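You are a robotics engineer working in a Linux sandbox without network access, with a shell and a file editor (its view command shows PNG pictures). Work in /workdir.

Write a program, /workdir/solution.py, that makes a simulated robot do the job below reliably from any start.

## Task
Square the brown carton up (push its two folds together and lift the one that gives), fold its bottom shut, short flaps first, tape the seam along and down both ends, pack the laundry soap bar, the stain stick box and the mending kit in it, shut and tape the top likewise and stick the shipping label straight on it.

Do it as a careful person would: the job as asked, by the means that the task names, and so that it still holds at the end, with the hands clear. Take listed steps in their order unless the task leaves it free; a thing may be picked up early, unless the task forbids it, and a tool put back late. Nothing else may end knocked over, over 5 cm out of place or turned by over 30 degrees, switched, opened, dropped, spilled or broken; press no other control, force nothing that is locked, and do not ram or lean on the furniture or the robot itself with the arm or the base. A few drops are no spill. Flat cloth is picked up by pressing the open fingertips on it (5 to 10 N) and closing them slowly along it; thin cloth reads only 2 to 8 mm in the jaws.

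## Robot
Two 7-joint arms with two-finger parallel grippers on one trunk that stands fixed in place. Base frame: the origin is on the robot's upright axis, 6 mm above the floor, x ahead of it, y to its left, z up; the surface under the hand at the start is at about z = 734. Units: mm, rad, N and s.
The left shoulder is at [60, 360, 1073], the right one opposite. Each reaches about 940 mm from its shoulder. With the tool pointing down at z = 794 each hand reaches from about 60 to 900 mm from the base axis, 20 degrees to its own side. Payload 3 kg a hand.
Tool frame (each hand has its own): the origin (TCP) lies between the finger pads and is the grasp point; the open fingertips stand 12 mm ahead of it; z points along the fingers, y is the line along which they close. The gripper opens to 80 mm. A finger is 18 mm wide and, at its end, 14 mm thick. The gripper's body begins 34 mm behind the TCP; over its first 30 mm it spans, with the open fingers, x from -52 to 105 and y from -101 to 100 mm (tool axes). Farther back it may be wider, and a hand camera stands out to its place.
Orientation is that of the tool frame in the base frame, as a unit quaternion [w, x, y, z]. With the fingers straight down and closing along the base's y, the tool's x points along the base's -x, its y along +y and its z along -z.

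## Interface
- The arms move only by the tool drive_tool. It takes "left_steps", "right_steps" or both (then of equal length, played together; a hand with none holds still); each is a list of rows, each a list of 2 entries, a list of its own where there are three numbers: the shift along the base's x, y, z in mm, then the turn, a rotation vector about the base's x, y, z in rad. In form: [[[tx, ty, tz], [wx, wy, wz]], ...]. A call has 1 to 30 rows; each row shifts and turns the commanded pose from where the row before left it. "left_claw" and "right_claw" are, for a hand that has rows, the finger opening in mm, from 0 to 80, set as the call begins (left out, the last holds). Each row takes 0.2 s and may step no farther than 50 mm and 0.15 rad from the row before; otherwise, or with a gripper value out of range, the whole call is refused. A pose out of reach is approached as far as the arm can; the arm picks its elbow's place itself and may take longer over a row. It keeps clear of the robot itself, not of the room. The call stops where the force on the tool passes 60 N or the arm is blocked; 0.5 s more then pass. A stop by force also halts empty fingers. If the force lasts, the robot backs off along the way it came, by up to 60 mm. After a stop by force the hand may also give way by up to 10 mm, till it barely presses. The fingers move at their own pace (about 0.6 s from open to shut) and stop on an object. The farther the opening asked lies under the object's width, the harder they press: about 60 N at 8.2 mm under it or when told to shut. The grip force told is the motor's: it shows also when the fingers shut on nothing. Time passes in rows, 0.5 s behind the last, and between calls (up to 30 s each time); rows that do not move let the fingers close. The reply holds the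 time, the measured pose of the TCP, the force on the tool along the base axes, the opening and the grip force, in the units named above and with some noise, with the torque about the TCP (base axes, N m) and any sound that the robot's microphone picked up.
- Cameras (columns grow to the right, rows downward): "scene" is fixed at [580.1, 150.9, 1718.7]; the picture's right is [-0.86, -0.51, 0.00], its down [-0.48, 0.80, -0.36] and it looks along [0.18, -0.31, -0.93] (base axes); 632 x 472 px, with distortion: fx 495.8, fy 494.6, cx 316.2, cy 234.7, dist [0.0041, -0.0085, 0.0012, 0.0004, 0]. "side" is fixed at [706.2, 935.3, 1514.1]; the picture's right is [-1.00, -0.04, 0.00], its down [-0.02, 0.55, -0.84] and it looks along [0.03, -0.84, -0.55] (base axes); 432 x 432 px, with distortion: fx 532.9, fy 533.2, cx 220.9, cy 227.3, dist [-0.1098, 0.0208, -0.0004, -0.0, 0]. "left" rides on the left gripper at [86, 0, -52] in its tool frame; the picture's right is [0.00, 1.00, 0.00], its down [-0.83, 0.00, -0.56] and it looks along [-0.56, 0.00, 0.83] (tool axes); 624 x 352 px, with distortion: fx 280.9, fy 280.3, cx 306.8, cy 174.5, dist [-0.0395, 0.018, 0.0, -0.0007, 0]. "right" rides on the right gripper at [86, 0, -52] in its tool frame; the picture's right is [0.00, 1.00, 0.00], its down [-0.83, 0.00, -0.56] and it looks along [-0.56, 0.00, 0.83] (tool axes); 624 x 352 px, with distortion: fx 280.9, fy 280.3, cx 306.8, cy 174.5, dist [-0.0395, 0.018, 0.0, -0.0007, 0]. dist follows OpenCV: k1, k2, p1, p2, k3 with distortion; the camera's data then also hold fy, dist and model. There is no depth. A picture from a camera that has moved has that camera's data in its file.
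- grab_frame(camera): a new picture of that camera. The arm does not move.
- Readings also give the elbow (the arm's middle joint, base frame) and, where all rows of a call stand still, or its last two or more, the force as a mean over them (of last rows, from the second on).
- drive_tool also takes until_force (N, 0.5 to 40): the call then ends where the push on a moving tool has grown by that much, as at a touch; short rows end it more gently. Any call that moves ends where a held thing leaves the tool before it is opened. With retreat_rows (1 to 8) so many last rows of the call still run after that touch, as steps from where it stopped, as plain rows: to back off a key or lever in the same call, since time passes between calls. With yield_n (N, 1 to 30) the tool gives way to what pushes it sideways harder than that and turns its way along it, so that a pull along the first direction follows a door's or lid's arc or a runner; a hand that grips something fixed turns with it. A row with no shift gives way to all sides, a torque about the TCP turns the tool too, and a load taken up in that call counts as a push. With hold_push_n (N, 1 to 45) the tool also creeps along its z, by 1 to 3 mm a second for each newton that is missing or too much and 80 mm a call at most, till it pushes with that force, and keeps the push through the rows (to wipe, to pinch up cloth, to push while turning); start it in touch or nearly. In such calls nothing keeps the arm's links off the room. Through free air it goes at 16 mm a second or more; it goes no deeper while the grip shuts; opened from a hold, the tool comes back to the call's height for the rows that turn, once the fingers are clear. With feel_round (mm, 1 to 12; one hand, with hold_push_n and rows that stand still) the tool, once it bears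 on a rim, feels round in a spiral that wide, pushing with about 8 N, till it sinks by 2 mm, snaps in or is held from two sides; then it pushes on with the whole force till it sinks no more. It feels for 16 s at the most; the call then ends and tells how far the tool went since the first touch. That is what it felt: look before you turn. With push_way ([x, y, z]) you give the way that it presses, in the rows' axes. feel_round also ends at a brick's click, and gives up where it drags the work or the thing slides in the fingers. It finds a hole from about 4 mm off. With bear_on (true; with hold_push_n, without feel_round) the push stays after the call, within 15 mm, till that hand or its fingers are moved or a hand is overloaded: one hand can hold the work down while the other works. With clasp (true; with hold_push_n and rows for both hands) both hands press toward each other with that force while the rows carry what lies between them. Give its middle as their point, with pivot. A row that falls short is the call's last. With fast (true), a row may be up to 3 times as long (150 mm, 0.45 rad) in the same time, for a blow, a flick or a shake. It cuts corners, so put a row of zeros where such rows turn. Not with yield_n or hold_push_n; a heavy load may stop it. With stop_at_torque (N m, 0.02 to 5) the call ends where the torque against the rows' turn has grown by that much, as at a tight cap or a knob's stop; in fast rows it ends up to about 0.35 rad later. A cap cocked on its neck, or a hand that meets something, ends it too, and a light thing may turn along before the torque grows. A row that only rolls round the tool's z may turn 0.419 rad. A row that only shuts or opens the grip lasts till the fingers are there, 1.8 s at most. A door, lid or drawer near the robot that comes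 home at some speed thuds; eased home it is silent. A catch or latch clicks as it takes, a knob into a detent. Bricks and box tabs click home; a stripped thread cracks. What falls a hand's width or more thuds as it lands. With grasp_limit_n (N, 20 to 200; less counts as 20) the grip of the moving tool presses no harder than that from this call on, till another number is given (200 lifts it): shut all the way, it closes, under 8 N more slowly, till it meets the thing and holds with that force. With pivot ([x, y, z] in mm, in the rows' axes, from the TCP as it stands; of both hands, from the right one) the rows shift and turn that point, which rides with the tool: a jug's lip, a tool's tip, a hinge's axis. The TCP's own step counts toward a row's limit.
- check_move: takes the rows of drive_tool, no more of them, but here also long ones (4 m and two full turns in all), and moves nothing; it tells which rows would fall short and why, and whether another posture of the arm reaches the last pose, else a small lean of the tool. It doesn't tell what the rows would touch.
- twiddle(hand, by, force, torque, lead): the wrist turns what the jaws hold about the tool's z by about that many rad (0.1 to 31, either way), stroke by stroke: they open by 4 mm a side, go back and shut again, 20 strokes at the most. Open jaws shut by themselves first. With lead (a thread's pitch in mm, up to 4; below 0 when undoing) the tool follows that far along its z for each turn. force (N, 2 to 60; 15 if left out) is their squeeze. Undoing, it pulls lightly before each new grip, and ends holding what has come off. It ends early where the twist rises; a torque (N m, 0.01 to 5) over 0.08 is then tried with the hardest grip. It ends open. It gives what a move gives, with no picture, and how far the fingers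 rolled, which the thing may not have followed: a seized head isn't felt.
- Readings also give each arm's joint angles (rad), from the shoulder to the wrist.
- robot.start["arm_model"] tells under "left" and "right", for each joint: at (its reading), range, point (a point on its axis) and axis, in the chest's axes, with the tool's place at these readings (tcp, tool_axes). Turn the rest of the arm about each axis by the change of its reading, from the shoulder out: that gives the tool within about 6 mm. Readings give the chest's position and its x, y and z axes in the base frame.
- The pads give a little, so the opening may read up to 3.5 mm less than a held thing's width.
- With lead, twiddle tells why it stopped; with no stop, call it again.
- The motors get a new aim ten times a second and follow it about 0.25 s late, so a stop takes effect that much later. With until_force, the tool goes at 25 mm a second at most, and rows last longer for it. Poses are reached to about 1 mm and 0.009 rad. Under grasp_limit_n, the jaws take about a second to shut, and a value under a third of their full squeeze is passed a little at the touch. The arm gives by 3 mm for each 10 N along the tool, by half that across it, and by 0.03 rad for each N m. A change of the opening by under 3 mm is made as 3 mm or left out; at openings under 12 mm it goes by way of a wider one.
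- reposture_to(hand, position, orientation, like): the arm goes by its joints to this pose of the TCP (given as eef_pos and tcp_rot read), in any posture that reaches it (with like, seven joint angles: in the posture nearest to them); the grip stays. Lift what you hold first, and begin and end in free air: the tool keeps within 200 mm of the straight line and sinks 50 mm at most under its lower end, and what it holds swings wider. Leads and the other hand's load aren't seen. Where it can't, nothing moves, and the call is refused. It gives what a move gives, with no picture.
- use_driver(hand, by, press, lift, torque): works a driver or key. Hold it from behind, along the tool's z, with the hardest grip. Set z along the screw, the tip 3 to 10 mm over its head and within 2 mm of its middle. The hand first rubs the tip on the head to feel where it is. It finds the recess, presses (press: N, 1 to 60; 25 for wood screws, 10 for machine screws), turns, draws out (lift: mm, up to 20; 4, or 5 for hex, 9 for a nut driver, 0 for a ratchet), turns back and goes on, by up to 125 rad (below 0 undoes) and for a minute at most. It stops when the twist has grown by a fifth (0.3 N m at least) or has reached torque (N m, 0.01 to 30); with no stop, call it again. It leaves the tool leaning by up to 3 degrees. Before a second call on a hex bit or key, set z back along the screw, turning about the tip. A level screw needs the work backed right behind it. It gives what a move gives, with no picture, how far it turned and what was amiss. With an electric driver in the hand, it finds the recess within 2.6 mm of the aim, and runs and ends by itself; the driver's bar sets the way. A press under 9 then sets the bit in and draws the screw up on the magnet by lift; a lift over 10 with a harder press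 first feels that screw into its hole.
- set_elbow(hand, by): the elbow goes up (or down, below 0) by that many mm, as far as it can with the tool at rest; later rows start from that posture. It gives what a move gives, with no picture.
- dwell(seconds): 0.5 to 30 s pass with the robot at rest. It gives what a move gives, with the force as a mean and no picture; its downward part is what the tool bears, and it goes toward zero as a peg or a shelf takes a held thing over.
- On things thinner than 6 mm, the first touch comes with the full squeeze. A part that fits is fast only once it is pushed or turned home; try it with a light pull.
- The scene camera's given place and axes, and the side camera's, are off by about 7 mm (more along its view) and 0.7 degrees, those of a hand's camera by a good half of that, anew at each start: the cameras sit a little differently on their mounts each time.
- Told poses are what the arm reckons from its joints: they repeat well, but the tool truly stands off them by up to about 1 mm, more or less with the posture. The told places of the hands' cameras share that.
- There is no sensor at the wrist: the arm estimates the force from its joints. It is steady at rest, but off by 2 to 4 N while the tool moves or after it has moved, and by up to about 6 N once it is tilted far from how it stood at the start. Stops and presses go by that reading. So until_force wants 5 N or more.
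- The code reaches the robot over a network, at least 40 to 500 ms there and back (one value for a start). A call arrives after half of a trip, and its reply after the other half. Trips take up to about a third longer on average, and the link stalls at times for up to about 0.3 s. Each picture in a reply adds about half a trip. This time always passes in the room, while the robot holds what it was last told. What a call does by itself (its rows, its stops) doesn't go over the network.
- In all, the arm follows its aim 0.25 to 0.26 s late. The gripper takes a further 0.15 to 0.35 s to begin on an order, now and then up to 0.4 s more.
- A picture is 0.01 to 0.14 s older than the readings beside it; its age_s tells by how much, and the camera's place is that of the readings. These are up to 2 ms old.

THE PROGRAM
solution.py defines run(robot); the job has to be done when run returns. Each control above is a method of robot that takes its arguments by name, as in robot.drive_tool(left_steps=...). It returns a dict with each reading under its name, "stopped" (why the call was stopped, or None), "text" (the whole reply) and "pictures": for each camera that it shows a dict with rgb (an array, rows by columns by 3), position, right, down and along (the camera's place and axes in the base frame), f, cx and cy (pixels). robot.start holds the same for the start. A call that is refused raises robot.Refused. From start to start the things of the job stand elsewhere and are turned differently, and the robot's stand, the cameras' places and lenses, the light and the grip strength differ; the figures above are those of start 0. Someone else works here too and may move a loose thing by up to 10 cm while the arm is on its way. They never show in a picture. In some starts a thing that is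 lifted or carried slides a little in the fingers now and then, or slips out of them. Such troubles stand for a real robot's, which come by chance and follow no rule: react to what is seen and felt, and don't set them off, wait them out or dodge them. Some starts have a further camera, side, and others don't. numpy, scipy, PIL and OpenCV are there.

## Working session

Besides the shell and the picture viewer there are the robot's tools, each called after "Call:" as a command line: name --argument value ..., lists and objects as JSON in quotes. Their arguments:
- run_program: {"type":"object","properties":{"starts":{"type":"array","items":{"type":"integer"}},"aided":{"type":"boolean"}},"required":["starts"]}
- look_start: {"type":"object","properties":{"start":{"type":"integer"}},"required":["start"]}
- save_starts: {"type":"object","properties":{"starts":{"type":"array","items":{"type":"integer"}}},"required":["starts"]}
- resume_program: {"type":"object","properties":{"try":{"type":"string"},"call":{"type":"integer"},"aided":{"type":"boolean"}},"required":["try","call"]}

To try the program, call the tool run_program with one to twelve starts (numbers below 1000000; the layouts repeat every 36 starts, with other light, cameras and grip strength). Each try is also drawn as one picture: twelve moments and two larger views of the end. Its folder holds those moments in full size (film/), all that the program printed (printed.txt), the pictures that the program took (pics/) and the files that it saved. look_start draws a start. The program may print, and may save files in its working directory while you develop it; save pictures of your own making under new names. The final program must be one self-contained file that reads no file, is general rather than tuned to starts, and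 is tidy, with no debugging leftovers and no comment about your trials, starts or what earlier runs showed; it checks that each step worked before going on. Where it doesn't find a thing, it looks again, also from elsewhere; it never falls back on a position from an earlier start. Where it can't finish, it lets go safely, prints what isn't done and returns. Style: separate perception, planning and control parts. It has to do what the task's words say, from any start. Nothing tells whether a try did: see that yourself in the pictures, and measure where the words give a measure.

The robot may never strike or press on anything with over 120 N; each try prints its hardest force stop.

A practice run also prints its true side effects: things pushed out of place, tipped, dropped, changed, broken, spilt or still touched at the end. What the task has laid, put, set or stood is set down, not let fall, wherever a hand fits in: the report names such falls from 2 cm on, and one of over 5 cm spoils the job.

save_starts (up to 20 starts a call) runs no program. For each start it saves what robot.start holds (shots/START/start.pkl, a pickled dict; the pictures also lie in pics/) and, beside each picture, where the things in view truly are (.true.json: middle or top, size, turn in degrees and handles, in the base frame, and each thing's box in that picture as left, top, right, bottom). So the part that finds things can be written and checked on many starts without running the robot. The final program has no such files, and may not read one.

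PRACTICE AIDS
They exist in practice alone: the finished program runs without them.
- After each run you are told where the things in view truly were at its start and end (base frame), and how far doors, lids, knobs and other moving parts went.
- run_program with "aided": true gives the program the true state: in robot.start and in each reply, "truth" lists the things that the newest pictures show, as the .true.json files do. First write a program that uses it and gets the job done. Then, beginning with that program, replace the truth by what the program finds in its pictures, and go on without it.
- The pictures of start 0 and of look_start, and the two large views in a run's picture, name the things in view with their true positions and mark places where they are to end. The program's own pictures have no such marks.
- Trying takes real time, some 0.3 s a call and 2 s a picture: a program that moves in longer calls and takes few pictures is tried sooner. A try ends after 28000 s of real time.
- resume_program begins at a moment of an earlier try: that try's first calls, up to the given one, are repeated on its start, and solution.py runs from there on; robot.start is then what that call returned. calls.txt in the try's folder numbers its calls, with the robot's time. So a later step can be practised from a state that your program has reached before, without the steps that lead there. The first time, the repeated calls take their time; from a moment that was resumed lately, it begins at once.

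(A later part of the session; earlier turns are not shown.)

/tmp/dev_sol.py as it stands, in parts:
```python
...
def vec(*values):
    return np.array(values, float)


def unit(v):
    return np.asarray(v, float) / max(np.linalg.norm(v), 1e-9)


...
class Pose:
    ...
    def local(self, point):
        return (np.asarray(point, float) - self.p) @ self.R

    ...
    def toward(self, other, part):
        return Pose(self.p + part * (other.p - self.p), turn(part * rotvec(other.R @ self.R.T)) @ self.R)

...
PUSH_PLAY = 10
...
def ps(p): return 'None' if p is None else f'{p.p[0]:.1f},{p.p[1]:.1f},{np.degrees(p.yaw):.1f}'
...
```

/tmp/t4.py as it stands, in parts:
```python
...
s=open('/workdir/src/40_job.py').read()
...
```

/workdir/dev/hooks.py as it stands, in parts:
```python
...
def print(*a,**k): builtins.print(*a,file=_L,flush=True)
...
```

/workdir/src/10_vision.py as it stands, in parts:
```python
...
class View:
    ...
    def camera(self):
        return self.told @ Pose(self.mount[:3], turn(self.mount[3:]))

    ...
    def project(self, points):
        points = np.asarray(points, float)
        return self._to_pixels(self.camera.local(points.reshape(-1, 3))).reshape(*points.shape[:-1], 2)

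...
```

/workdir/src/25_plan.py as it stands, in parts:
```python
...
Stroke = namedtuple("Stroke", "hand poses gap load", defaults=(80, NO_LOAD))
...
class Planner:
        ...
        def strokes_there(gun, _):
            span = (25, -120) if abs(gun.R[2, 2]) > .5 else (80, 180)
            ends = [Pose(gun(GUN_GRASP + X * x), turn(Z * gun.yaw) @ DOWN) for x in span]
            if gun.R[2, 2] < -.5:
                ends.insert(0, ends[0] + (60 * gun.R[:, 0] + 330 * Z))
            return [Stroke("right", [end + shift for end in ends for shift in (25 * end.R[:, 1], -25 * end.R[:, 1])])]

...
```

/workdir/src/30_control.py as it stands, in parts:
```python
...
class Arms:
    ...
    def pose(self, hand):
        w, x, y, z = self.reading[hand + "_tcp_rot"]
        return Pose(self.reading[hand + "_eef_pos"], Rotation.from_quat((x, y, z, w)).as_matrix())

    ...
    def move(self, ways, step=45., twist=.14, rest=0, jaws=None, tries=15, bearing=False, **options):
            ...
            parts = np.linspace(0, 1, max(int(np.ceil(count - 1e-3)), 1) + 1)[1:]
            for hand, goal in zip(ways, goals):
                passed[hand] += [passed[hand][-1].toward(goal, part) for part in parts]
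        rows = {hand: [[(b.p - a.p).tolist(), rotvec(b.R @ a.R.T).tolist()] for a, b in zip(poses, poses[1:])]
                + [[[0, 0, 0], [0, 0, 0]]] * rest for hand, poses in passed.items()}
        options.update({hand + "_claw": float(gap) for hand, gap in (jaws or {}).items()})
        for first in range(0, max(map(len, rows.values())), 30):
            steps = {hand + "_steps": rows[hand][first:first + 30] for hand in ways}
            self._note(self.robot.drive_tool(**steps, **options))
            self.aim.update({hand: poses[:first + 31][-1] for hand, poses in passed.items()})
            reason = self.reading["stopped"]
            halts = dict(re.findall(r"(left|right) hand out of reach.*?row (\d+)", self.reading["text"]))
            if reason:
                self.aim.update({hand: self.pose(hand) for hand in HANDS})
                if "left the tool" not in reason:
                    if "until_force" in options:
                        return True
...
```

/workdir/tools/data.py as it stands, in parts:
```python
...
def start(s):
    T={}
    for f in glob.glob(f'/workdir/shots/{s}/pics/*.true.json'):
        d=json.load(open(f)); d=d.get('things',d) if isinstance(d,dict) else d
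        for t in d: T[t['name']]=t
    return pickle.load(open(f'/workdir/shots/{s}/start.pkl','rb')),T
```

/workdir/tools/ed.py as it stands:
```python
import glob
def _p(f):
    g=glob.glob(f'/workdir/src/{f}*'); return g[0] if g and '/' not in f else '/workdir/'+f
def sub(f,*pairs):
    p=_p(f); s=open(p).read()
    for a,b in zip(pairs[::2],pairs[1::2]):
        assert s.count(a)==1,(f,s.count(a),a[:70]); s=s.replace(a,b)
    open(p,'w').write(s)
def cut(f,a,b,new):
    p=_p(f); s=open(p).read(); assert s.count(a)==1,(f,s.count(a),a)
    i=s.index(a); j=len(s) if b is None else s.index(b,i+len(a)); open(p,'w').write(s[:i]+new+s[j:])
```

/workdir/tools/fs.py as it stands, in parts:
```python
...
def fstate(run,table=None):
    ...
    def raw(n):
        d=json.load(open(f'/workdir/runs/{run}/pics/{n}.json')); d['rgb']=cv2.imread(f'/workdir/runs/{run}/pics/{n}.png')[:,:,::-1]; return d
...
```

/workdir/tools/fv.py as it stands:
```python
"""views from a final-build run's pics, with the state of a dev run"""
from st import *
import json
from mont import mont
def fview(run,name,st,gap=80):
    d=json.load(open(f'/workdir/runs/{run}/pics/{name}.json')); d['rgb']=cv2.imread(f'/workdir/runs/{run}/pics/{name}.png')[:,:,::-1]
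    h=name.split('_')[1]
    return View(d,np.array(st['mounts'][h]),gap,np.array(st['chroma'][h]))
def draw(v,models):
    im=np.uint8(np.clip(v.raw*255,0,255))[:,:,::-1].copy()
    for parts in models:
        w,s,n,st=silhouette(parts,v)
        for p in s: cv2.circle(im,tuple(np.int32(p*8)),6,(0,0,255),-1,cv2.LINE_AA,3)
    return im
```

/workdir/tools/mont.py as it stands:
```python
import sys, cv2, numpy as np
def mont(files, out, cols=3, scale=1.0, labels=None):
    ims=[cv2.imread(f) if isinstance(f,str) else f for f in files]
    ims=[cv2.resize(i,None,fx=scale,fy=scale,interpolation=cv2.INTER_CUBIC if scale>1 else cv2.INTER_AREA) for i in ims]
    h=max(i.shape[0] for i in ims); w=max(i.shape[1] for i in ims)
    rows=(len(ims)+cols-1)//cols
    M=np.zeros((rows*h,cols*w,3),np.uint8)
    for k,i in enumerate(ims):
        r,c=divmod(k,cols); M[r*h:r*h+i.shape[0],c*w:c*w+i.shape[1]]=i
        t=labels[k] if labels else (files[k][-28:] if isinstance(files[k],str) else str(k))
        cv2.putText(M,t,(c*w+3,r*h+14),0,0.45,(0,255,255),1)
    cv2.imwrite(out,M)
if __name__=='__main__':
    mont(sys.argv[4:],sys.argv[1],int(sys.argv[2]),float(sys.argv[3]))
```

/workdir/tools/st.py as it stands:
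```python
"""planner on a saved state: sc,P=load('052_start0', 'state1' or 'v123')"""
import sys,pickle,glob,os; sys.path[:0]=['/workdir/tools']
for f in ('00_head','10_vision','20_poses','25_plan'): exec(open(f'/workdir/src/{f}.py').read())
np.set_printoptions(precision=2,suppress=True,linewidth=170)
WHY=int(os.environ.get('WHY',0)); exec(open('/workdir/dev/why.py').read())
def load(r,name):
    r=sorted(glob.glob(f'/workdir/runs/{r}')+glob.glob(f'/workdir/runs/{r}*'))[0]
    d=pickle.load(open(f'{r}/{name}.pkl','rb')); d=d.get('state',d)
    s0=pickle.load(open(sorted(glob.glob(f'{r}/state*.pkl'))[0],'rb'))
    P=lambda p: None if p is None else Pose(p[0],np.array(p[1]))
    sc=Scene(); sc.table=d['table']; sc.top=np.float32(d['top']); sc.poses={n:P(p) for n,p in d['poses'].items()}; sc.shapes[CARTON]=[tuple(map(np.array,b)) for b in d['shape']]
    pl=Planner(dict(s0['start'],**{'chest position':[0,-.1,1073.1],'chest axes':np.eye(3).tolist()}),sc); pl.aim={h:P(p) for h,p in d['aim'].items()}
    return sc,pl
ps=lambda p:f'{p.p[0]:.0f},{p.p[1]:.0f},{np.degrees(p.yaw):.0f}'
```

```bash
cd /workdir && R=runs/142_start2126; tail -22 $R/calls.txt | tr '\n' ';' | sed 's/drive_tool/d/g'; P=$R/pics; ./py tools/mont.py /tmp/m.png 3 0.7 $P/797_left.png $P/800_left.png $P/803_left.png $R/film/00* $R/film/10* $R/film/11*; grep -n "def labelling" -A22 src/25_plan.py | sed 's/^[0-9]*-//'; grep -n "def pinching_label" -A8 src/20_poses.py | sed 's/^[0-9]*-//'
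```

```text
728 1605.0 s grab_frame;729 1605.3 s grab_frame;730 1609.6 s d;731 1611.6 s d;732 1611.8 s grab_frame;733 1618.2 s d;734 1619.5 s d;735 1619.7 s grab_frame;736 1625.7 s d;737 1627.0 s d;738 1628.1 s d;739 1628.3 s grab_frame;740 1631.0 s d;741 1632.3 s d;742 1632.5 s grab_frame;743 1636.6 s d;744 1637.9 s d;745 1638.2 s grab_frame;746 1643.2 s d;747 1649.6 s d;748 1651.6 s d;749 1652.8 s d;766:    def labelling(self):
        """How far the left hand is swung aside as it peels and lays the label."""
        return self.choose(range(-45, 46, 5),
                           lambda swing: [self._peeling(swing, *(self.label_spot() @ pose for pose in laying(swing)))],
                           self.scene.obstacles(CARTON, LABEL),
                           lambda swing: abs(swing) / 60 + self._peeling_cost(self.scene.poses[CARTON], swing))

    def steadying_beside(self, obstacles):
        """Where the right hand holds the shut carton down while the left one is over it."""
        top = self.scene.poses[CARTON] + Z * SHUT_HEIGHT

        def strokes_of(option):
            x, lean = option
            return [Stroke("right", [top @ (steadying("right", up, lean) + x * X) for up in (40, 0)])]

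        return self.choose(itertools.product(range(20, 101, 40), (30, 45, 60)), strokes_of, obstacles, room=60)

    def smoothing(self, label):
        """Which hand presses the laid label down, piece by piece."""
        def strokes_of(option):
            hand, lean = option
            slant = sin(lean) * unit(-label.local(self.arms[hand].points[1]) * (1, 1, 0))
            return [Stroke(hand, [label @ pressing(X * x, 0, slant) for x in (38, 0, -25, -45)], 24)]
153:def pinching_label(x, z, slope, swing):
    """The fingers on the faces of the label's sloping end, the hand swung aside in that end's plane."""
    return tip(vec(x, 0, z), vec(cos(slope), 0, -sin(slope)) * cos(swing) + Y * sin(swing), Y)


def peeling(swing):
    way = [(-85, 10), (-56, 4), (-37, 8.5), (-37, 18), (-42, 48), (-57, 98)]
    return [pinching_label(x - 6 * abs(sin(swing)), FEEDER_HEIGHT + z, 30, swing) for x, z in way]
```

View /tmp/m.png

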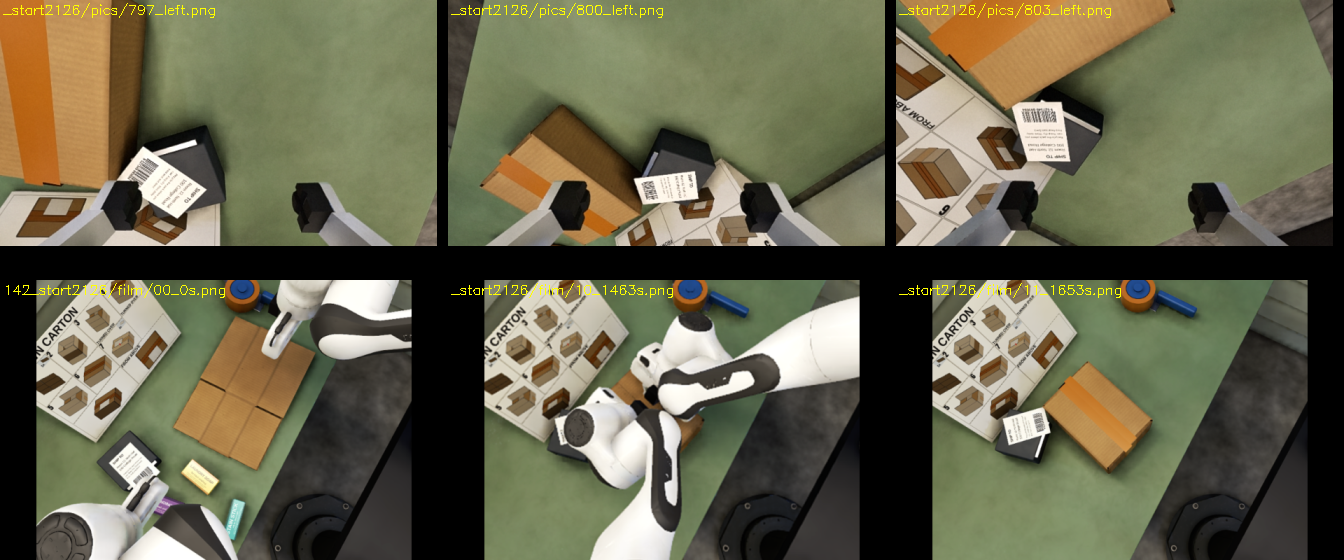

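```bash
cd /workdir && ./py - <<'EOF'
from fs import *
sc,P,V=fstate('142_start2126'); print({n:ps(p) for n,p in sc.poses.items()})
ims=[]
g=np.stack(np.meshgrid(np.arange(300,-40,-2.),np.arange(930,600,-2.)),-1)[:,:,::-1]; g=np.dstack([g,np.full(g.shape[:2],808.)])
for n in V.names:
    v=V(n); px=v.project([760,120,808]); 
    if not(40<px[0]<584 and 30<px[1]<300) or v.camera.local(vec(760,120,808))[2]<100: continue
    m=np.float32(v.project(g)); im=cv2.remap(np.uint8(v.raw[:,:,::-1]*255),m[...,0],m[...,1],1); cv2.putText(im,n,(2,12),0,.45,(0,0,255),1); ims.append(im)
print(len(ims)); ims=[ims[int(i)] for i in np.linspace(0,len(ims)-1,min(len(ims),32))]
while len(ims)%8: ims.append(0*ims[0])
cv2.imwrite('/tmp/m.png',np.vstack([np.hstack(ims[i:i+8]) for i in range(0,len(ims),8)]))
EOF
```

```text
{'carton': '602,-133,5', 'instruction board': '885,-88,-2', 'tape gun': '748,-486,4', 'shipping label': '729,148,-10', 'stain stick box': '440,117,106', 'laundry soap bar': '578,73,174', 'mending kit': '610,188,13'}
38
```

View /tmp/m.png

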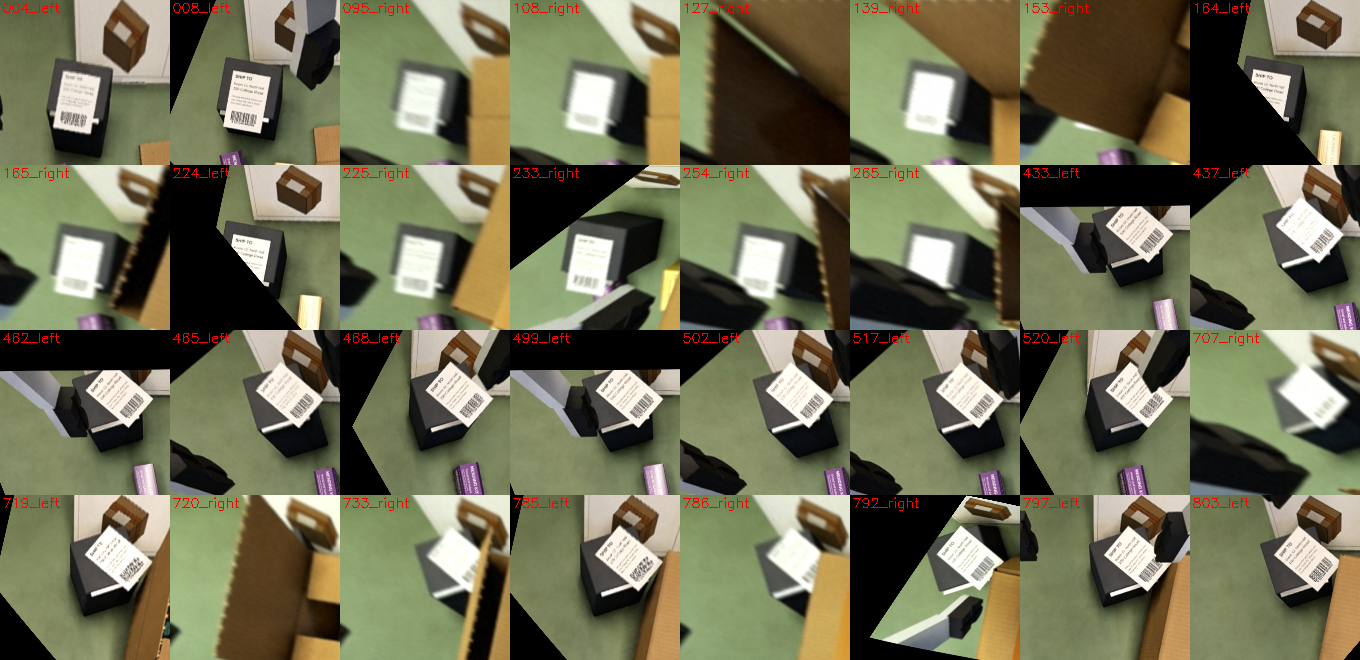

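```bash
cd /workdir && cat > tools/pc.py <<'EOF'
import sys,os
r='/workdir/runs/'+sys.argv[1]; a,b=map(int,sys.argv[2:4])
names=sorted([f[:-4] for f in os.listdir(r+'/pics') if f.endswith('.png') and not f.startswith('000')],key=lambda n:int(n.split('_')[0])); it=iter(names); t0=0; cur=0
for l in open(r+'/calls.txt'):
    p=l.split(); t=float(p[1]); s=''
    if p[3]=='grab_frame': s=next(it); cur=int(s.split('_')[0])
    if a<=cur<=b: print(f"{p[0]}:{s or p[3][0]+format(t-t0,'.1f')}",end=' ')
    t0=t
print()
EOF
./py tools/pc.py 142_start2126 380 437; sed -n 48,100p src/40_job.py; grep -n "def dragging_free" -A40 src/25_plan.py | sed 's/^[0-9]*-//'
```

```text
349:394_right 350:d6.1 351:d1.9 352:397_right 353:d1.5 354:d1.7 355:d1.9 356:401_right 357:d2.5 358:d2.6 359:d1.5 360:d3.5 361:r1.8 362:d1.4 363:409_right 364:d5.3 365:d2.4 366:d1.5 367:d4.3 368:d1.2 369:d1.2 370:d1.2 371:d1.3 372:d1.2 373:d1.2 374:d6.5 375:d1.3 376:422_right 377:d4.4 378:d1.3 379:d3.1 380:d6.7 381:d2.5 382:d1.5 383:d3.7 384:d1.4 385:d1.1 386:433_left 387:d2.5 388:r1.9 389:d1.3 390:437_left 391:d4.1 392:d1.3 
    def drag(self, name, plan):
        """Pushes or draws a thing to the place that the plan has chosen."""
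        (goal, force), (stroke,) = needed(plan, f"shift the {name}")
        arms, hand, start = self.arms, stroke.hand, stroke.poses[0]
        arms.travel(stroke, above=50)
        with contextlib.suppress(Stopped):
            landed = arms.go(hand, start + 3 * Z, step=5, rest=2, until_force=8)
            if arms.press(hand, force, 28) if force else not landed:
                end = stroke.poses[-1] + (arms.aim[hand].p - start.p)
                if not arms.go(hand, end, step=5, twist=.06, bearing=True, until_force=28):
                    self.scene.poses[name] = goal
        arms.shift([hand], 70 * Z, step=20)

    def lay_flat(self, name):
        """Lays a thing that has fallen on its usual face again."""
        for _ in range(10):
            upright = self.scene.poses[name].R[2, 2]
            if upright > .5:
                return
            if name != GUN:
                stroke, = needed(self.planner.toppling(name), f"push the {name} over").strokes
                self.arms.travel(stroke, above=70)
                self.arms.go(stroke.hand, *stroke.poses, stroke.poses[-1] + 70 * Z, step=12)
            elif upright > -.5 and (plan := self.planner.gun_righting()):
                self.right_gun(plan)
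            elif upright < -.5 and (plan := self.planner.gun_flipping()):
                self.flip_gun(plan)
            else:
                self.drag(GUN, self.planner.dragging_gun())
            self.eyes.seek(name)
        raise Failure(f"the {name} could not be laid flat")

    def make_room(self):
        """Shifts the flat carton, and what else is in the way, till the hands fit beside its folds."""
        by_edges = False
        for _ in range(14):
            if plan := self.planner.squaring([0 * X]):
                return plan
            in_the_way, strokes, moves = self.planner.making_room(by_edges)
            for name in in_the_way:
                if name == GUN:
                    self.move_gun(needed(self.planner.gun_aside(strokes), "lay the tape gun aside").option)
                else:
                    self.drag(name, self.planner.dragging_aside(name, strokes))
                    self.eyes.seek(name)
            start = self.carton.p
            for move in [] if in_the_way else moves:
                self.drag(CARTON, move)
            goal = self.carton.p
            self.look_over_flat_carton()
            by_edges |= not in_the_way and np.linalg.norm(self.carton.p - goal) > .6 * np.linalg.norm(start - goal)
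        raise Failure("no room could be made beside the carton's folds")

673:    def dragging_free(self, packer, name):
        """How a good that the packing hand cannot take is drawn to where it can."""
        return self._dragging(name, self.GRIPS[name][::2],
                              lambda pose, grip: [self._grip_stroke(packer, name, pose, *grip)],
                              lambda pose, grip: -grip[1] / 30)

    def dragging_gun(self):
        """How a fallen gun is drawn to where all of its handle can be taken or, if it stands on an edge, its head.

        Over a gun that lies plate up, the hand must also reach high enough to let it hang.
        """
        def strokes_there(gun, _):
            span = (25, -120) if abs(gun.R[2, 2]) > .5 else (80, 180)
            ends = [Pose(gun(GUN_GRASP + X * x), turn(Z * gun.yaw) @ DOWN) for x in span]
            if gun.R[2, 2] < -.5:
                ends.insert(0, ends[0] + (60 * gun.R[:, 0] + 330 * Z))
            return [Stroke("right", [end + shift for end in ends for shift in (25 * end.R[:, 1], -25 * end.R[:, 1])])]

        return self._dragging(GUN, [None], strokes_there, lambda gun, _: abs(gun.yaw) / 2)

    def dragging_aside(self, name, strokes):
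        """How a good is drawn out of the way of the strokes."""
        return self._dragging(name, [None], lambda pose, _: [],
                              lambda pose, _: shortfall(self.room_left_by(name, pose, strokes) - 12, 10))

    def _dragging(self, name, variants, strokes_there, cost_there):
        """Gives the thing's goal and the force with which it is pressed down on its way there.

        A good is pushed from behind if that will do. Else the thing is pressed on and drawn: straight, else turned on
        its way; at last it may nudge the goods along.
        """
        pose = self.scene.poses[name]
        if name == GUN:
            size, outline = vec(200, 120), GUN_BALLS - (0, 0, 0, 18)
            spots = [(spot[:3] + spot[3] * pose.R[2], 14 if spot[3] > 25 else 6)
                     for spot in (GUN_SPOTS if abs(pose.R[2, 2]) > .5 else GUN_BALLS[:1] - (0, 0, 0, 5))]
        else:
            size, outline = GOODS[name], edge_balls(GOODS[name] * (1, 1, 0), 10)
            spots = [(vec(x, 0, size[2]), 14) for x in (0, -24, 24)]

        def strokes_of(option):
```

```bash
cd /workdir && cat > dev/peek.py <<'EOF'
import cv2
def run(robot):
    print(' | '.join(l for l in robot.start['text'].split('\n') if l.startswith(('left_eef','left_force','left_finger','right_eef','right_force','right_finger','stop','heard')))[:700])
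    seen={}
    for c in ('scene','side','left','right'):
        try: r=robot.grab_frame(camera=c)
        except Exception: continue
        cv2.imwrite(c+'_x.png',r['pictures'][c]['rgb'][:,:,::-1])
EOF
cp dev/peek.py solution.py
```

```text
(no output)
```

Call:
resume_program --try "142_start2126" --call 375

```text
start 2126: the program ran to its end; ended at 891 s after 4 calls; force stops 0; side effects: none; picture: runs/144_start2126/film.png
truly, at the start (base frame, mm): brown carton middle [602.0, -132.0, 735.0], turned -84.0 degrees; laundry soap bar middle [576.0, 73.0, 750.0], turned 175.0 degrees; brown carton inside top [557.0, -137.0, 821.0], turned -84.0 degrees; stain stick box middle [439.0, 116.0, 751.0], turned -74.0 degrees; mending kit middle [608.0, 188.0, 747.0], turned -167.0 degrees; shipping label middle [728.0, 148.0, 808.0], turned -100.0 degrees; brown carton back bottom flap middle [525.0, -310.0, 744.0], turned to 0.0 degrees (shut 90.0, open 0.0); brown carton back wall middle [618.0, -301.0, 744.0], turned to 178.0 degrees (shut 90.0, open 0.0); brown carton back top flap middle [712.0, -292.0, 744.0], turned to 0.0 degrees (shut 90.0, open 0.0); brown carton front bottom flap middle [508.0, -141.0, 735.0], turned to 0.0 degrees (shut 90.0, open 0.0); brown carton left bottom flap middle [509.0, -106.0, 741.0], turned to 0.0 degrees (shut 90.0, open 0.0); brown carton left wall middle [598.0, -97.0, 741.0], turned to 2.0 degrees (shut 90.0, open 0.0); label feeder middle [754.0, 144.0, 770.0], turned -100.0 degrees; brown carton front top flap middle [695.0, -123.0, 735.0], turned to 0.0 degrees (shut 90.0, open 0.0); brown carton left top flap middle [688.0, -88.0, 741.0], turned to 0.0 degrees (shut 90.0, open 0.0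); blue tape gun middle [752.0, -485.0, 762.0], turned 3.0 degrees
truly, at the end (base frame, mm): brown carton middle [732.0, -279.0, 785.0], turned -90.0 degrees; laundry soap bar middle [628.0, -257.0, 756.0], turned -179.0 degrees; brown carton inside top [646.0, -278.0, 741.0], turned -90.0 degrees; stain stick box middle [617.0, -304.0, 756.0], turned 1.0 degrees; mending kit middle [608.0, 188.0, 747.0], turned -167.0 degrees; shipping label middle [728.0, 148.0, 808.0], turned -100.0 degrees; brown carton front top flap middle [731.0, -279.0, 879.0], turned to 1.4 degrees (shut 90.0, open 0.0); brown carton back top flap middle [559.0, -284.0, 879.0], turned to -0.2 degrees (shut 90.0, open 0.0); brown carton left top flap middle [646.0, -159.0, 875.0], turned to -0.8 degrees (shut 90.0, open 0.0); brown carton right top flap middle [645.0, -403.0, 875.0], turned to 0.1 degrees (shut 90.0, open 0.0); brown carton back wall middle [559.0, -284.0, 785.0], turned to 92.2 degrees (shut 90.0, open 0.0); brown carton left wall middle [646.0, -159.0, 785.0], turned to 87.8 degrees (shut 90.0, open 0.0); brown carton right wall middle [645.0, -403.0, 785.0], turned to 87.8 degrees (shut 90.0, open 0.0); brown carton front bottom flap middle [689.0, -278.0, 735.0], turned to 90.1 degrees (shut 90.0, open 0.0); brown carton back bottom flap middle [602.0, -284.0, 735.0], turned to 90.1 degrees (shut 90.0, open 0.0); brown carton left bottom flap middle [648.0, -203.0, 738.0], turned to 89.9 degrees (shut 90.0, open 0.0)
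truly, parts that move: brown carton back bottom flap turns from 90 (shut) to 0 (open) degrees: 0 at the start, -0.1 to 90.3 on the way, 90.1 at the end; brown carton back wall turns from 90 (shut) to 0 (open) degrees: 178 at the start, 45 to 178 on the way, 92.2 at the end; brown carton back top flap turns from 90 (shut) to 0 (open) degrees: 0 at the start, -0.5 to 6.4 on the way, -0.2 at the end; brown carton front bottom flap turns from 90 (shut) to 0 (open) degrees: 0 at the start, 0 to 90.3 on the way, 90.1 at the end; brown carton left bottom flap turns from 90 (shut) to 0 (open) degrees: 0 at the start, 0 to 153.4 on the way, 89.9 at the end; brown carton left wall turns from 90 (shut) to 0 (open) degrees: 2 at the start, 2 to 135 on the way, 87.8 at the end; brown carton front top flap turns from 90 (shut) to 0 (open) degrees: 0 at the start, 0 to 6.7 on the way, 1.4 at the end; brown carton left top flap turns from 90 (shut) to 0 (open) degrees: 0 at the start, -0.8 to 0.3 on the way, -0.8 at the end
left_eef_pos: [380.2, 460.5, 1064.3] | left_force: [1.3, 0.1, 0.1] | left_finger_gap: 80.0 | right_eef_pos: [662.5, -281.2, 984.9] | right_force: [-0.4, -3.7, -1.9] | right_finger_gap: 80.0
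```

Call:
resume_program --try "142_start2126" --call 382

```text
start 2126: the simulator could not run this start; take another
```

```bash
cd /workdir; R=runs/$(ls runs | tail -1); ./py tools/mont.py /tmp/m.png 3 0.7 $R/scene_x.png $R/left_x.png $R/right_x.png; for f in runs/1[01]*/log.txt runs/09*/log.txt; do n=$(grep -a -o "label:[0-9-]*,[0-9-]*,8[012][0-9]/[0-9-]*" $f | uniq | head -4 | tr '\n' ' '); c=$(echo $n | wc -w); [ $c -gt 1 ] && echo $f $n; done | cut -c1-170 | head -20
```

```text
runs/103_start73/log.txt label:675,252,824/-109 label:675,254,824/-110
runs/104_start86/log.txt label:778,-13,817/-79 label:780,-14,818/-78
```

View /tmp/m.png

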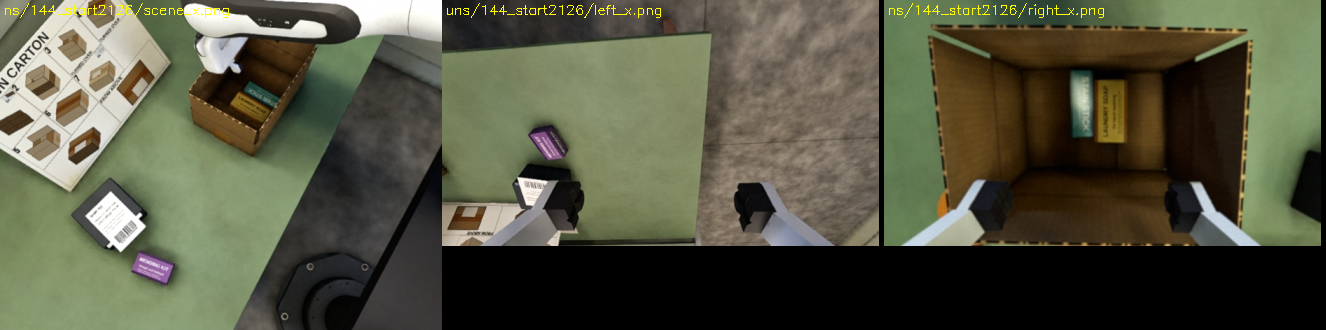

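Call:
resume_program --try "142_start2126" --call 381

```text
start 2126: the program ran to its end; ended at 909 s after 4 calls; force stops 0; side effects: pc label is still touched; picture: runs/146_start2126/film.png
truly, at the start (base frame, mm): brown carton middle [602.0, -132.0, 735.0], turned -84.0 degrees; laundry soap bar middle [576.0, 73.0, 750.0], turned 175.0 degrees; brown carton inside top [557.0, -137.0, 821.0], turned -84.0 degrees; stain stick box middle [439.0, 116.0, 751.0], turned -74.0 degrees; mending kit middle [608.0, 188.0, 747.0], turned -167.0 degrees; shipping label middle [728.0, 148.0, 808.0], turned -100.0 degrees; brown carton back bottom flap middle [525.0, -310.0, 744.0], turned to 0.0 degrees (shut 90.0, open 0.0); brown carton back wall middle [618.0, -301.0, 744.0], turned to 178.0 degrees (shut 90.0, open 0.0); brown carton back top flap middle [712.0, -292.0, 744.0], turned to 0.0 degrees (shut 90.0, open 0.0); brown carton front bottom flap middle [508.0, -141.0, 735.0], turned to 0.0 degrees (shut 90.0, open 0.0); brown carton left bottom flap middle [509.0, -106.0, 741.0], turned to 0.0 degrees (shut 90.0, open 0.0); brown carton left wall middle [598.0, -97.0, 741.0], turned to 2.0 degrees (shut 90.0, open 0.0); label feeder middle [754.0, 144.0, 770.0], turned -100.0 degrees; brown carton front top flap middle [695.0, -123.0, 735.0], turned to 0.0 degrees (shut 90.0, open 0.0); brown carton left top flap middle [688.0, -88.0, 741.0], turned to 0.0 degrees (shut 90.0, open 0.0); blue tape gun middle [752.0, -485.0, 762.0], turned 3.0 degrees
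truly, at the end (base frame, mm): brown carton middle [732.0, -279.0, 785.0], turned -90.0 degrees; laundry soap bar middle [628.0, -257.0, 756.0], turned -179.0 degrees; brown carton inside top [646.0, -278.0, 741.0], turned -90.0 degrees; stain stick box middle [617.0, -304.0, 756.0], turned 1.0 degrees; mending kit middle [645.0, 10.0, 747.0], turned -168.0 degrees; shipping label middle [803.0, 62.0, 808.0], turned -41.0 degrees; label feeder middle [798.0, 87.0, 770.0], turned -73.0 degrees; brown carton left wall middle [646.0, -159.0, 785.0], turned to 87.8 degrees (shut 90.0, open 0.0); brown carton left top flap middle [646.0, -159.0, 875.0], turned to -0.8 degrees (shut 90.0, open 0.0); brown carton left bottom flap middle [648.0, -203.0, 738.0], turned to 89.9 degrees (shut 90.0, open 0.0); brown carton front bottom flap middle [689.0, -278.0, 735.0], turned to 90.1 degrees (shut 90.0, open 0.0); brown carton back wall middle [559.0, -284.0, 785.0], turned to 92.2 degrees (shut 90.0, open 0.0); leaflet middle [977.0, -56.0, 865.0], turned -91.0 degrees; brown carton front top flap middle [731.0, -279.0, 879.0], turned to 1.4 degrees (shut 90.0, open 0.0); brown carton back top flap middle [559.0, -284.0, 879.0], turned to -0.2 degrees (shut 90.0, open 0.0); brown carton right top flap middle [645.0, -403.0, 875.0], turned to 0.1 degrees (shut 90.0, open 0.0)
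truly, parts that move: brown carton back bottom flap turns from 90 (shut) to 0 (open) degrees: 0 at the start, -0.1 to 90.3 on the way, 90.1 at the end; brown carton back wall turns from 90 (shut) to 0 (open) degrees: 178 at the start, 45 to 178 on the way, 92.2 at the end; brown carton back top flap turns from 90 (shut) to 0 (open) degrees: 0 at the start, -0.5 to 6.4 on the way, -0.2 at the end; brown carton front bottom flap turns from 90 (shut) to 0 (open) degrees: 0 at the start, 0 to 90.3 on the way, 90.1 at the end; brown carton left bottom flap turns from 90 (shut) to 0 (open) degrees: 0 at the start, 0 to 153.4 on the way, 89.9 at the end; brown carton left wall turns from 90 (shut) to 0 (open) degrees: 2 at the start, 2 to 135 on the way, 87.8 at the end; brown carton front top flap turns from 90 (shut) to 0 (open) degrees: 0 at the start, 0 to 6.7 on the way, 1.4 at the end; brown carton left top flap turns from 90 (shut) to 0 (open) degrees: 0 at the start, -0.8 to 0.3 on the way, -0.8 at the end
left_eef_pos: [638.1, 45.1, 752.4] | left_force: [-0.3, 3.3, -0.4] | left_finger_gap: 49.0 | right_eef_pos: [380.5, -600.2, 1062.7] | right_force: [-0.2, -1.3, -2.9] | right_finger_gap: 80.0
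```

```bash
cd /workdir && sed -n 713,752p src/25_plan.py; grep -n "def choose" -A62 src/25_plan.py | sed 's/^[0-9]*-//'
```

```text
        def strokes_of(option):
            goal, variant = option
            way = [pose.toward(goal, part) for part in np.linspace(.2, 1, 5)]
            return [Stroke(None, way, load=outline)] + strokes_there(goal, variant)

        def cost_of(option):
            goal, variant = option
            return (np.linalg.norm(goal.p - pose.p) / 80 + cost_there(goal, variant)
                    + shortfall(-self.scene.overhang(goal, size), 15))

        def press_of(option):
            hand, yaw, slant, (spot, gap) = option
            press = pose.inverse() @ pressing(pose(spot), yaw, slant)
            return [Stroke(hand, [station @ press for station in path], gap)]

        def press_cost(option):
            _, yaw, slant, (spot, gap) = option
            return abs(yaw) / 300 + 1.3 * slant.any() + np.linalg.norm(spot - spots[0][0]) / 30 + 3 * (gap < 14)

        def push_of(option):
            goal, variant, hand, *manner = option
            push, gap = pushing(GOODS[name], *manner)
            way = [pose @ push, goal @ push + PUSH_PLAY * unit(goal.p - pose.p)]
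            return [Stroke(hand, way, gap)] + strokes_of((goal, variant))

        for ways in () if name == GUN else ((90, 270), (0, 180)):
            manners = itertools.product(variants, HANDS, ways, (0, 180), (-8, 0, 12))
            pushes = [(pose @ Pose(length * vec(cos(way), sin(way), 0)), variant, hand, way, flip, lean)
                      for variant, hand, way, flip, lean in manners for length in range(30, 181, 30)]
            if plan := self.choose(pushes, push_of, self.scene.obstacles(name), lambda o: cost_of(o[:2]) + o[5] / 10,
                                   room=18, least=4):
                return Plan((plan.option[0], 0), plan.strokes[:1])
        places = [pose.p + length * vec(cos(way), sin(way), 0)
                  for length in range(30, 421, 30) for way in range(0, 360, 15)]
        presses = list(itertools.product(HANDS, range(-180, 180, 20), slants(13), spots))
        for without, turns in itertools.product(([name], [name, *GOODS]), ([0], [-.7, .7])):
            goals = [Pose(place, turn(Z * angle) @ pose.R) for place in places for angle in turns]
            obstacles = self.scene.obstacles(*without)
            plan = self.choose(itertools.product(goals, variants), strokes_of, obstacles, cost_of, room=18)
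            path = plan and [pose.toward(plan.option[0], part) for part in np.linspace(0, 1, 6)]
243:    def choose(self, options, strokes_of, obstacles, cost_of=lambda option: 0, room=20, least=0):
        """The option that costs least, counting tight clearance and tight reach, as a plan; or None."""
        options = list(options)
        costs = np.array([cost_of(option) for option in options], float)
        plans = {k: strokes_of(options[k]) for k in np.flatnonzero(np.isfinite(costs))}

        def charge(batch, cost_of_strokes):
            for number in range(len(plans[batch[0]])):
                batch = [k for k in batch if np.isfinite(costs[k])]
                if batch:
                    costs[batch] += cost_of_strokes([plans[k][number] for k in batch])

        def hand_cost(strokes):
            ways = stacked([stroke.poses for stroke in strokes])
            return shortfall(self._hand_room(strokes[0], *ways, obstacles).min(1) - least, room)

        if plans:
            charge(list(plans), hand_cost)
        order, done, best = np.argsort(costs), 0, np.inf
        while done < len(order) and costs[order[done]] < best - .3:
            charge(order[done:done + 150], lambda strokes: self._arm_cost(strokes, obstacles))
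            done += 150
            best = costs[order[:done]].min()
        if not np.isfinite(best):
            return None
        winner = order[np.argmin(costs[order[:done]])]
        return Plan(options[winner], plans[winner])

    def _body_room(self, stroke, postures, obstacles):
        """The clearance of the hand, its load and the arm in each of the postures."""
        arm = self.arms[stroke.hand]
        places, rotations, _, _ = arm.forward(postures)
        low = np.r_[[(0, 0, 0, FINGERTIP)], stroke.load]
        heights = places[:, 2:] + rotations[:, 2] @ low[:, :3].T - low[:, 3] - self.scene.table
        return np.min([self._hand_room(stroke, places, rotations, obstacles), heights.min(1),
                       self._room(arm.wrist_balls(postures), 56, obstacles)], 0)

    def route(self, stroke, start, joints, obstacles):
        """A way up, across and down to the stroke's first pose, and the posture wanted before going down.

        The way across is lifted to clear the things, and bent toward the shoulder to stay within reach.
        """
        arm, goal = self.arms[stroke.hand], stroke.poses[0]
        wanted = arm.follow(*stacked([stroke.poses]))[0][0, 0]
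        parts = np.r_[0, 0, np.linspace(0, 1, 13), 1, 1]
        seeds = joints + np.outer(parts, wanted - joints)
        rotations = arm.forward(seeds)[1]
        rotations[:3], rotations[-3:] = start.R, goal.R
        lifts, bends = np.array(list(itertools.product(range(0, 401, 25), (0, 60, 140))), float).T
        line = start.p + np.outer(parts, goal.p - start.p)
        inward = np.outer(np.sqrt(4 * parts * (1 - parts)), unit((arm.points[1] - line.mean(0)) * (1, 1, 0)))
        places = line + bends[:, None, None] * inward
        places[:, 2:-2, 2] = np.maximum(places[:, 2:-2, 2], min(start.p[2], goal.p[2]) + lifts[:, None])
        places[:, [1, -2]] = (places[:, [0, -1]] + places[:, [2, -3]]) / 2
        postures, slack = arm.solve(places.reshape(-1, 3), np.tile(rotations, (len(lifts), 1, 1)),
                                    np.tile(seeds, (len(lifts), 1)), 20)
        room = self._body_room(stroke, postures, obstacles).reshape(len(lifts), -1)
        postures, slack = postures.reshape(len(lifts), -1, 7), slack.reshape(len(lifts), -1)
        sweep = np.linalg.norm((goal.p - start.p)[:2]) + 100 * np.linalg.norm(rotvec(goal.R @ start.R.T))
        needed = np.minimum(30, np.minimum(room[0, 0] + .3 * sweep * parts, room[0, -1] + .3 * sweep * (1 - parts)))
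        cost = (lifts + bends) / 400 + np.maximum(needed - room, 0).max(1) / 15 + np.maximum(-room, 0).max(1)
        best = np.argmin(cost + 3 * (slack < 0).sum(1) + .3 * (slack < .1).sum(1))
        return [Pose(p, R) for p, R in zip(places[best, 2:-2], rotations[2:-2])], postures[best, -3]
```

```bash
cd /workdir && ./py - <<'EOF'
from ed import *
sub('25_plan','''            way = [pose @ push, goal @ push + PUSH_PLAY * unit(goal.p - pose.p)]
''','''            way = stations(pose @ push, goal @ push + PUSH_PLAY * unit(goal.p - pose.p), 6)
''','''            way = [pose.toward(goal, part) for part in np.linspace(.2, 1, 5)]
            return [Stroke(None, way, load=outline)] + strokes_there(goal, variant)
''','''            return [Stroke(None, stations(pose, goal, 6)[1:], load=outline)] + strokes_there(goal, variant)
''','''            path = plan and [pose.toward(plan.option[0], part) for part in np.linspace(0, 1, 6)]
''','''            path = plan and stations(pose, plan.option[0], 8)
''')
EOF
grep -n "toward(" src/*.py | cut -c1-160; grep -n "stations" src/*.py | cut -c1-110 | head -20;  sed -n 14,36p src/25_plan.py; grep -n "Stroke(" src/25_plan.py | cut -c1-150
```

```text
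src/00_head.py:75:    def toward(self, other, part):
src/20_poses.py:62:    return [start.toward(goal, part) @ Pose(Z * (lift + (size[2] * cos(90 * part) + size[0] * sin(90 * part)) / 2),
src/20_poses.py:127:    way = [foot.toward(arrived, part) for part in np.linspace(0, 1, 6)]
src/20_poses.py:128:    way += [arrived.toward(goal + 4 * Z, part) for part in (.25, .5, .75, 1)]
src/30_control.py:26:    return way[k].toward(way[k + 1], place - k)
src/30_control.py:107:                passed[hand] += [passed[hand][-1].toward(goal, part) for part in parts]
src/25_plan.py:540:        def ways(stations):
src/25_plan.py:541:            return [[top @ gun_at(*station) @ hold for station in stations] for top in tops
src/25_plan.py:715:            return [Stroke(None, stations(pose, goal, 6)[1:], load=outline)] + strokes_ther
src/25_plan.py:734:            way = stations(pose @ push, goal @ push + PUSH_PLAY * unit(goal.p - pose.p), 6)
src/25_plan.py:751:            path = plan and stations(pose, plan.option[0], 8)
src/40_job.py:13:def both(frame, pose_of, stations):
src/40_job.py:14:    return {hand: [frame @ pose_of(hand, station) for station in stations] for hand in HANDS}
src/40_job.py:394:        def roll(stations, lift=0., twist=0., step=4):
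src/40_job.py:395:            way = [top @ (gun_at(*station) + lift * Z) @ twisted(hold, twist) for station in
src/40_job.py:403:        def roll_on_end(stations, sense, free, lift=0.):
src/40_job.py:406:                if sense * (free - roll(stations[:1], lift, sense * twist))[0] > enough or "
src/40_job.py:407:                    return roll(stations, lift, sense * min(1.4 * twist + .5, twist + 5))
    [(0, y, -59, 22) for y in range(-80, 81, 20)] + [(0, y, -80, 30) for y in range(-72, 73, 36)]
    + [(x, y, -47, 10) for x in (-10, 10) for y in (-91, 91)]
    + [(-40, y, z, 13) for y in (-6, 6) for z in (-58, -72)]
    + [(95, 0, -69, 19), (60, 0, -82, 12), (-50, -50, -130, 18)]
    + [(0, 0, z, 44) for z in (-140, -175, -210, -240)], float)
GUN_BALLS = vec((39, 9, 29, 58), (100, -35, 29, 32), (135, -42, 29, 32), (-135, -18, 29, 22))
# Where a lying gun can be pressed on, with half its thickness there: body, rim of the roll, roller and handle.
GUN_SPOTS = vec(*[(x, y, 29, 27) for x, y in ((20, -5), (20, -28), (20, 35), (80, -15))],
                *[(39 + 44 * cos(way), 9 + 44 * sin(way), 29, 24) for way in range(0, 360, 45)],
                (135, -46, 29, 24), (-90, -18, 29, 16), (-142, -18, 29, 16))
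HANGING_GUN_BALLS = vec((0, 0, 160, 100), (0, 0, 230, 100))
LABEL_BALLS = vec((-20, 0, 45, 25), (20, 0, 45, 25), (-20, 0, 90, 30), (20, 0, 90, 30))


def finger_balls(gap):
    return np.array([(0, side * (gap / 2 + out), z, radius) for side in (1, -1)
                     for out, z, radius in ((7, 4, 9), (8, -9, 9.5), (12, -25, 13))])


def carried(balls, pose):
    return np.c_[pose(balls[:, :3]), balls[:, 3]]


315:                           lambda o: [Stroke(hand, [viewing(target, azimuths[o[0]], pitch + o[1], distance * o[2])])],
323:        return self.choose(itertools.product(HANDS, spots), lambda o: [Stroke(o[0], [pressing(o[1].p, 0)], 14)],
330:                           lambda o: [Stroke(o[0], [carton @ pressing(point, o[1]) for point in points], 50)],
338:            return [Stroke(option[0], [carton @ self.SHEET_MIDDLE @ (push + by)
348:        return [Stroke("left", [carton @ stage["left"] for stage in stages] + [tube @ backing(x, 100)], 36),
349:                Stroke("right", [carton @ stage["right"] for stage in stages] + [tube @ racking(x, 135)])]
358:            return ([Stroke(None, [carton @ Pose(part * shift) @ middle for part in (.5, 1)],
409:        return Stroke(None, poses, load=edge_balls(self.STANDING * (1, 1, 0), 20))
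419:        return [Stroke(hand, [pose @ on_short_flap(hand, self.short_flap_facing(hand, pose), height, angle)
425:        return [Stroke(None, middles[1:], load=edge_balls(size, -size[2] / 2))] + [
426:            Stroke(hand, [middle @ grip @ clasping(hand, size[1] / 2 + off)
459:        return Stroke("right", poses, 22, carried(GUN_BALLS, hold.inverse()))
466:        return self.choose(holds, lambda hold: [Stroke("right", [gun @ hold + Z * up for up in (90, 0, 150)], 56)],
478:        return self.choose(holds, lambda hold: [Stroke("right", [gun @ hold @ Pose(-Z * off) for off in (60, 30, 0)])],
486:            return [Stroke(None, way[2:], load=GUN_BALLS), Stroke("right", [way[-1] @ holding_gun(0, 8)], 56),
487:                    Stroke("right", [pose @ pinch.option for pose in way[:-1]]),
488:                    Stroke("right", [way[-2] @ pinch.option @ Pose(-45 * Z)])]
504:            return [Stroke(None, option[:1], load=GUN_BALLS), Stroke("right", up[::2] + up[-1:] + down[::3], 56)]
524:                           lambda place: [Stroke("right", [place @ hold], 56, carried(GUN_BALLS, hold.inverse()))],
554:                       Stroke("left", [pose @ straddling(height + 80), pose @ steadying("left", height)])]
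555:            strokes += [Stroke(hand, [pose @ on_long_flap(hand, height, angle) for angle in (-20, 95)], 60)
560:            return strokes + [Stroke("left", [(pose + Z * height) @ step for step in laying(0)[::6]], 0)]
604:            return [self._footprint(pose)] + self._short_flap_strokes(pose, SHUT_HEIGHT) + [Stroke(hand, inside, 50)]
630:            return [Stroke(hand, [pose @ pinching_flap(side, facing, height) for pose in way], 50)]
653:        return Stroke(hand, [pose @ step for step in way], GOODS[name][1] + play)
668:            return [Stroke(hand, toppling(top, -side * pose.R[:, 2], yaw, slant), 14)]
689:            return [Stroke("right", [end + shift for end in ends for shift in (25 * end.R[:, 1], -25 * end.R[:, 1])])]
715:            return [Stroke(None, stations(pose, goal, 6)[1:], load=outline)] + strokes_there(goal, variant)
725:            return [Stroke(hand, [station @ press for station in path], gap)]
735:            return [Stroke(hand, way, gap)] + strokes_of((goal, variant))
760:        return Stroke("left", [*(self.scene.poses[LABEL] @ pose for pose in peeling(swing)), *onward], 24)
778:            return [Stroke("right", [top @ (steadying("right", up, lean) + x * X) for up in (40, 0)])]
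787:            return [Stroke(hand, [label @ pressing(X * x, 0, slant) for x in (38, 0, -25, -45)], 24)]
```

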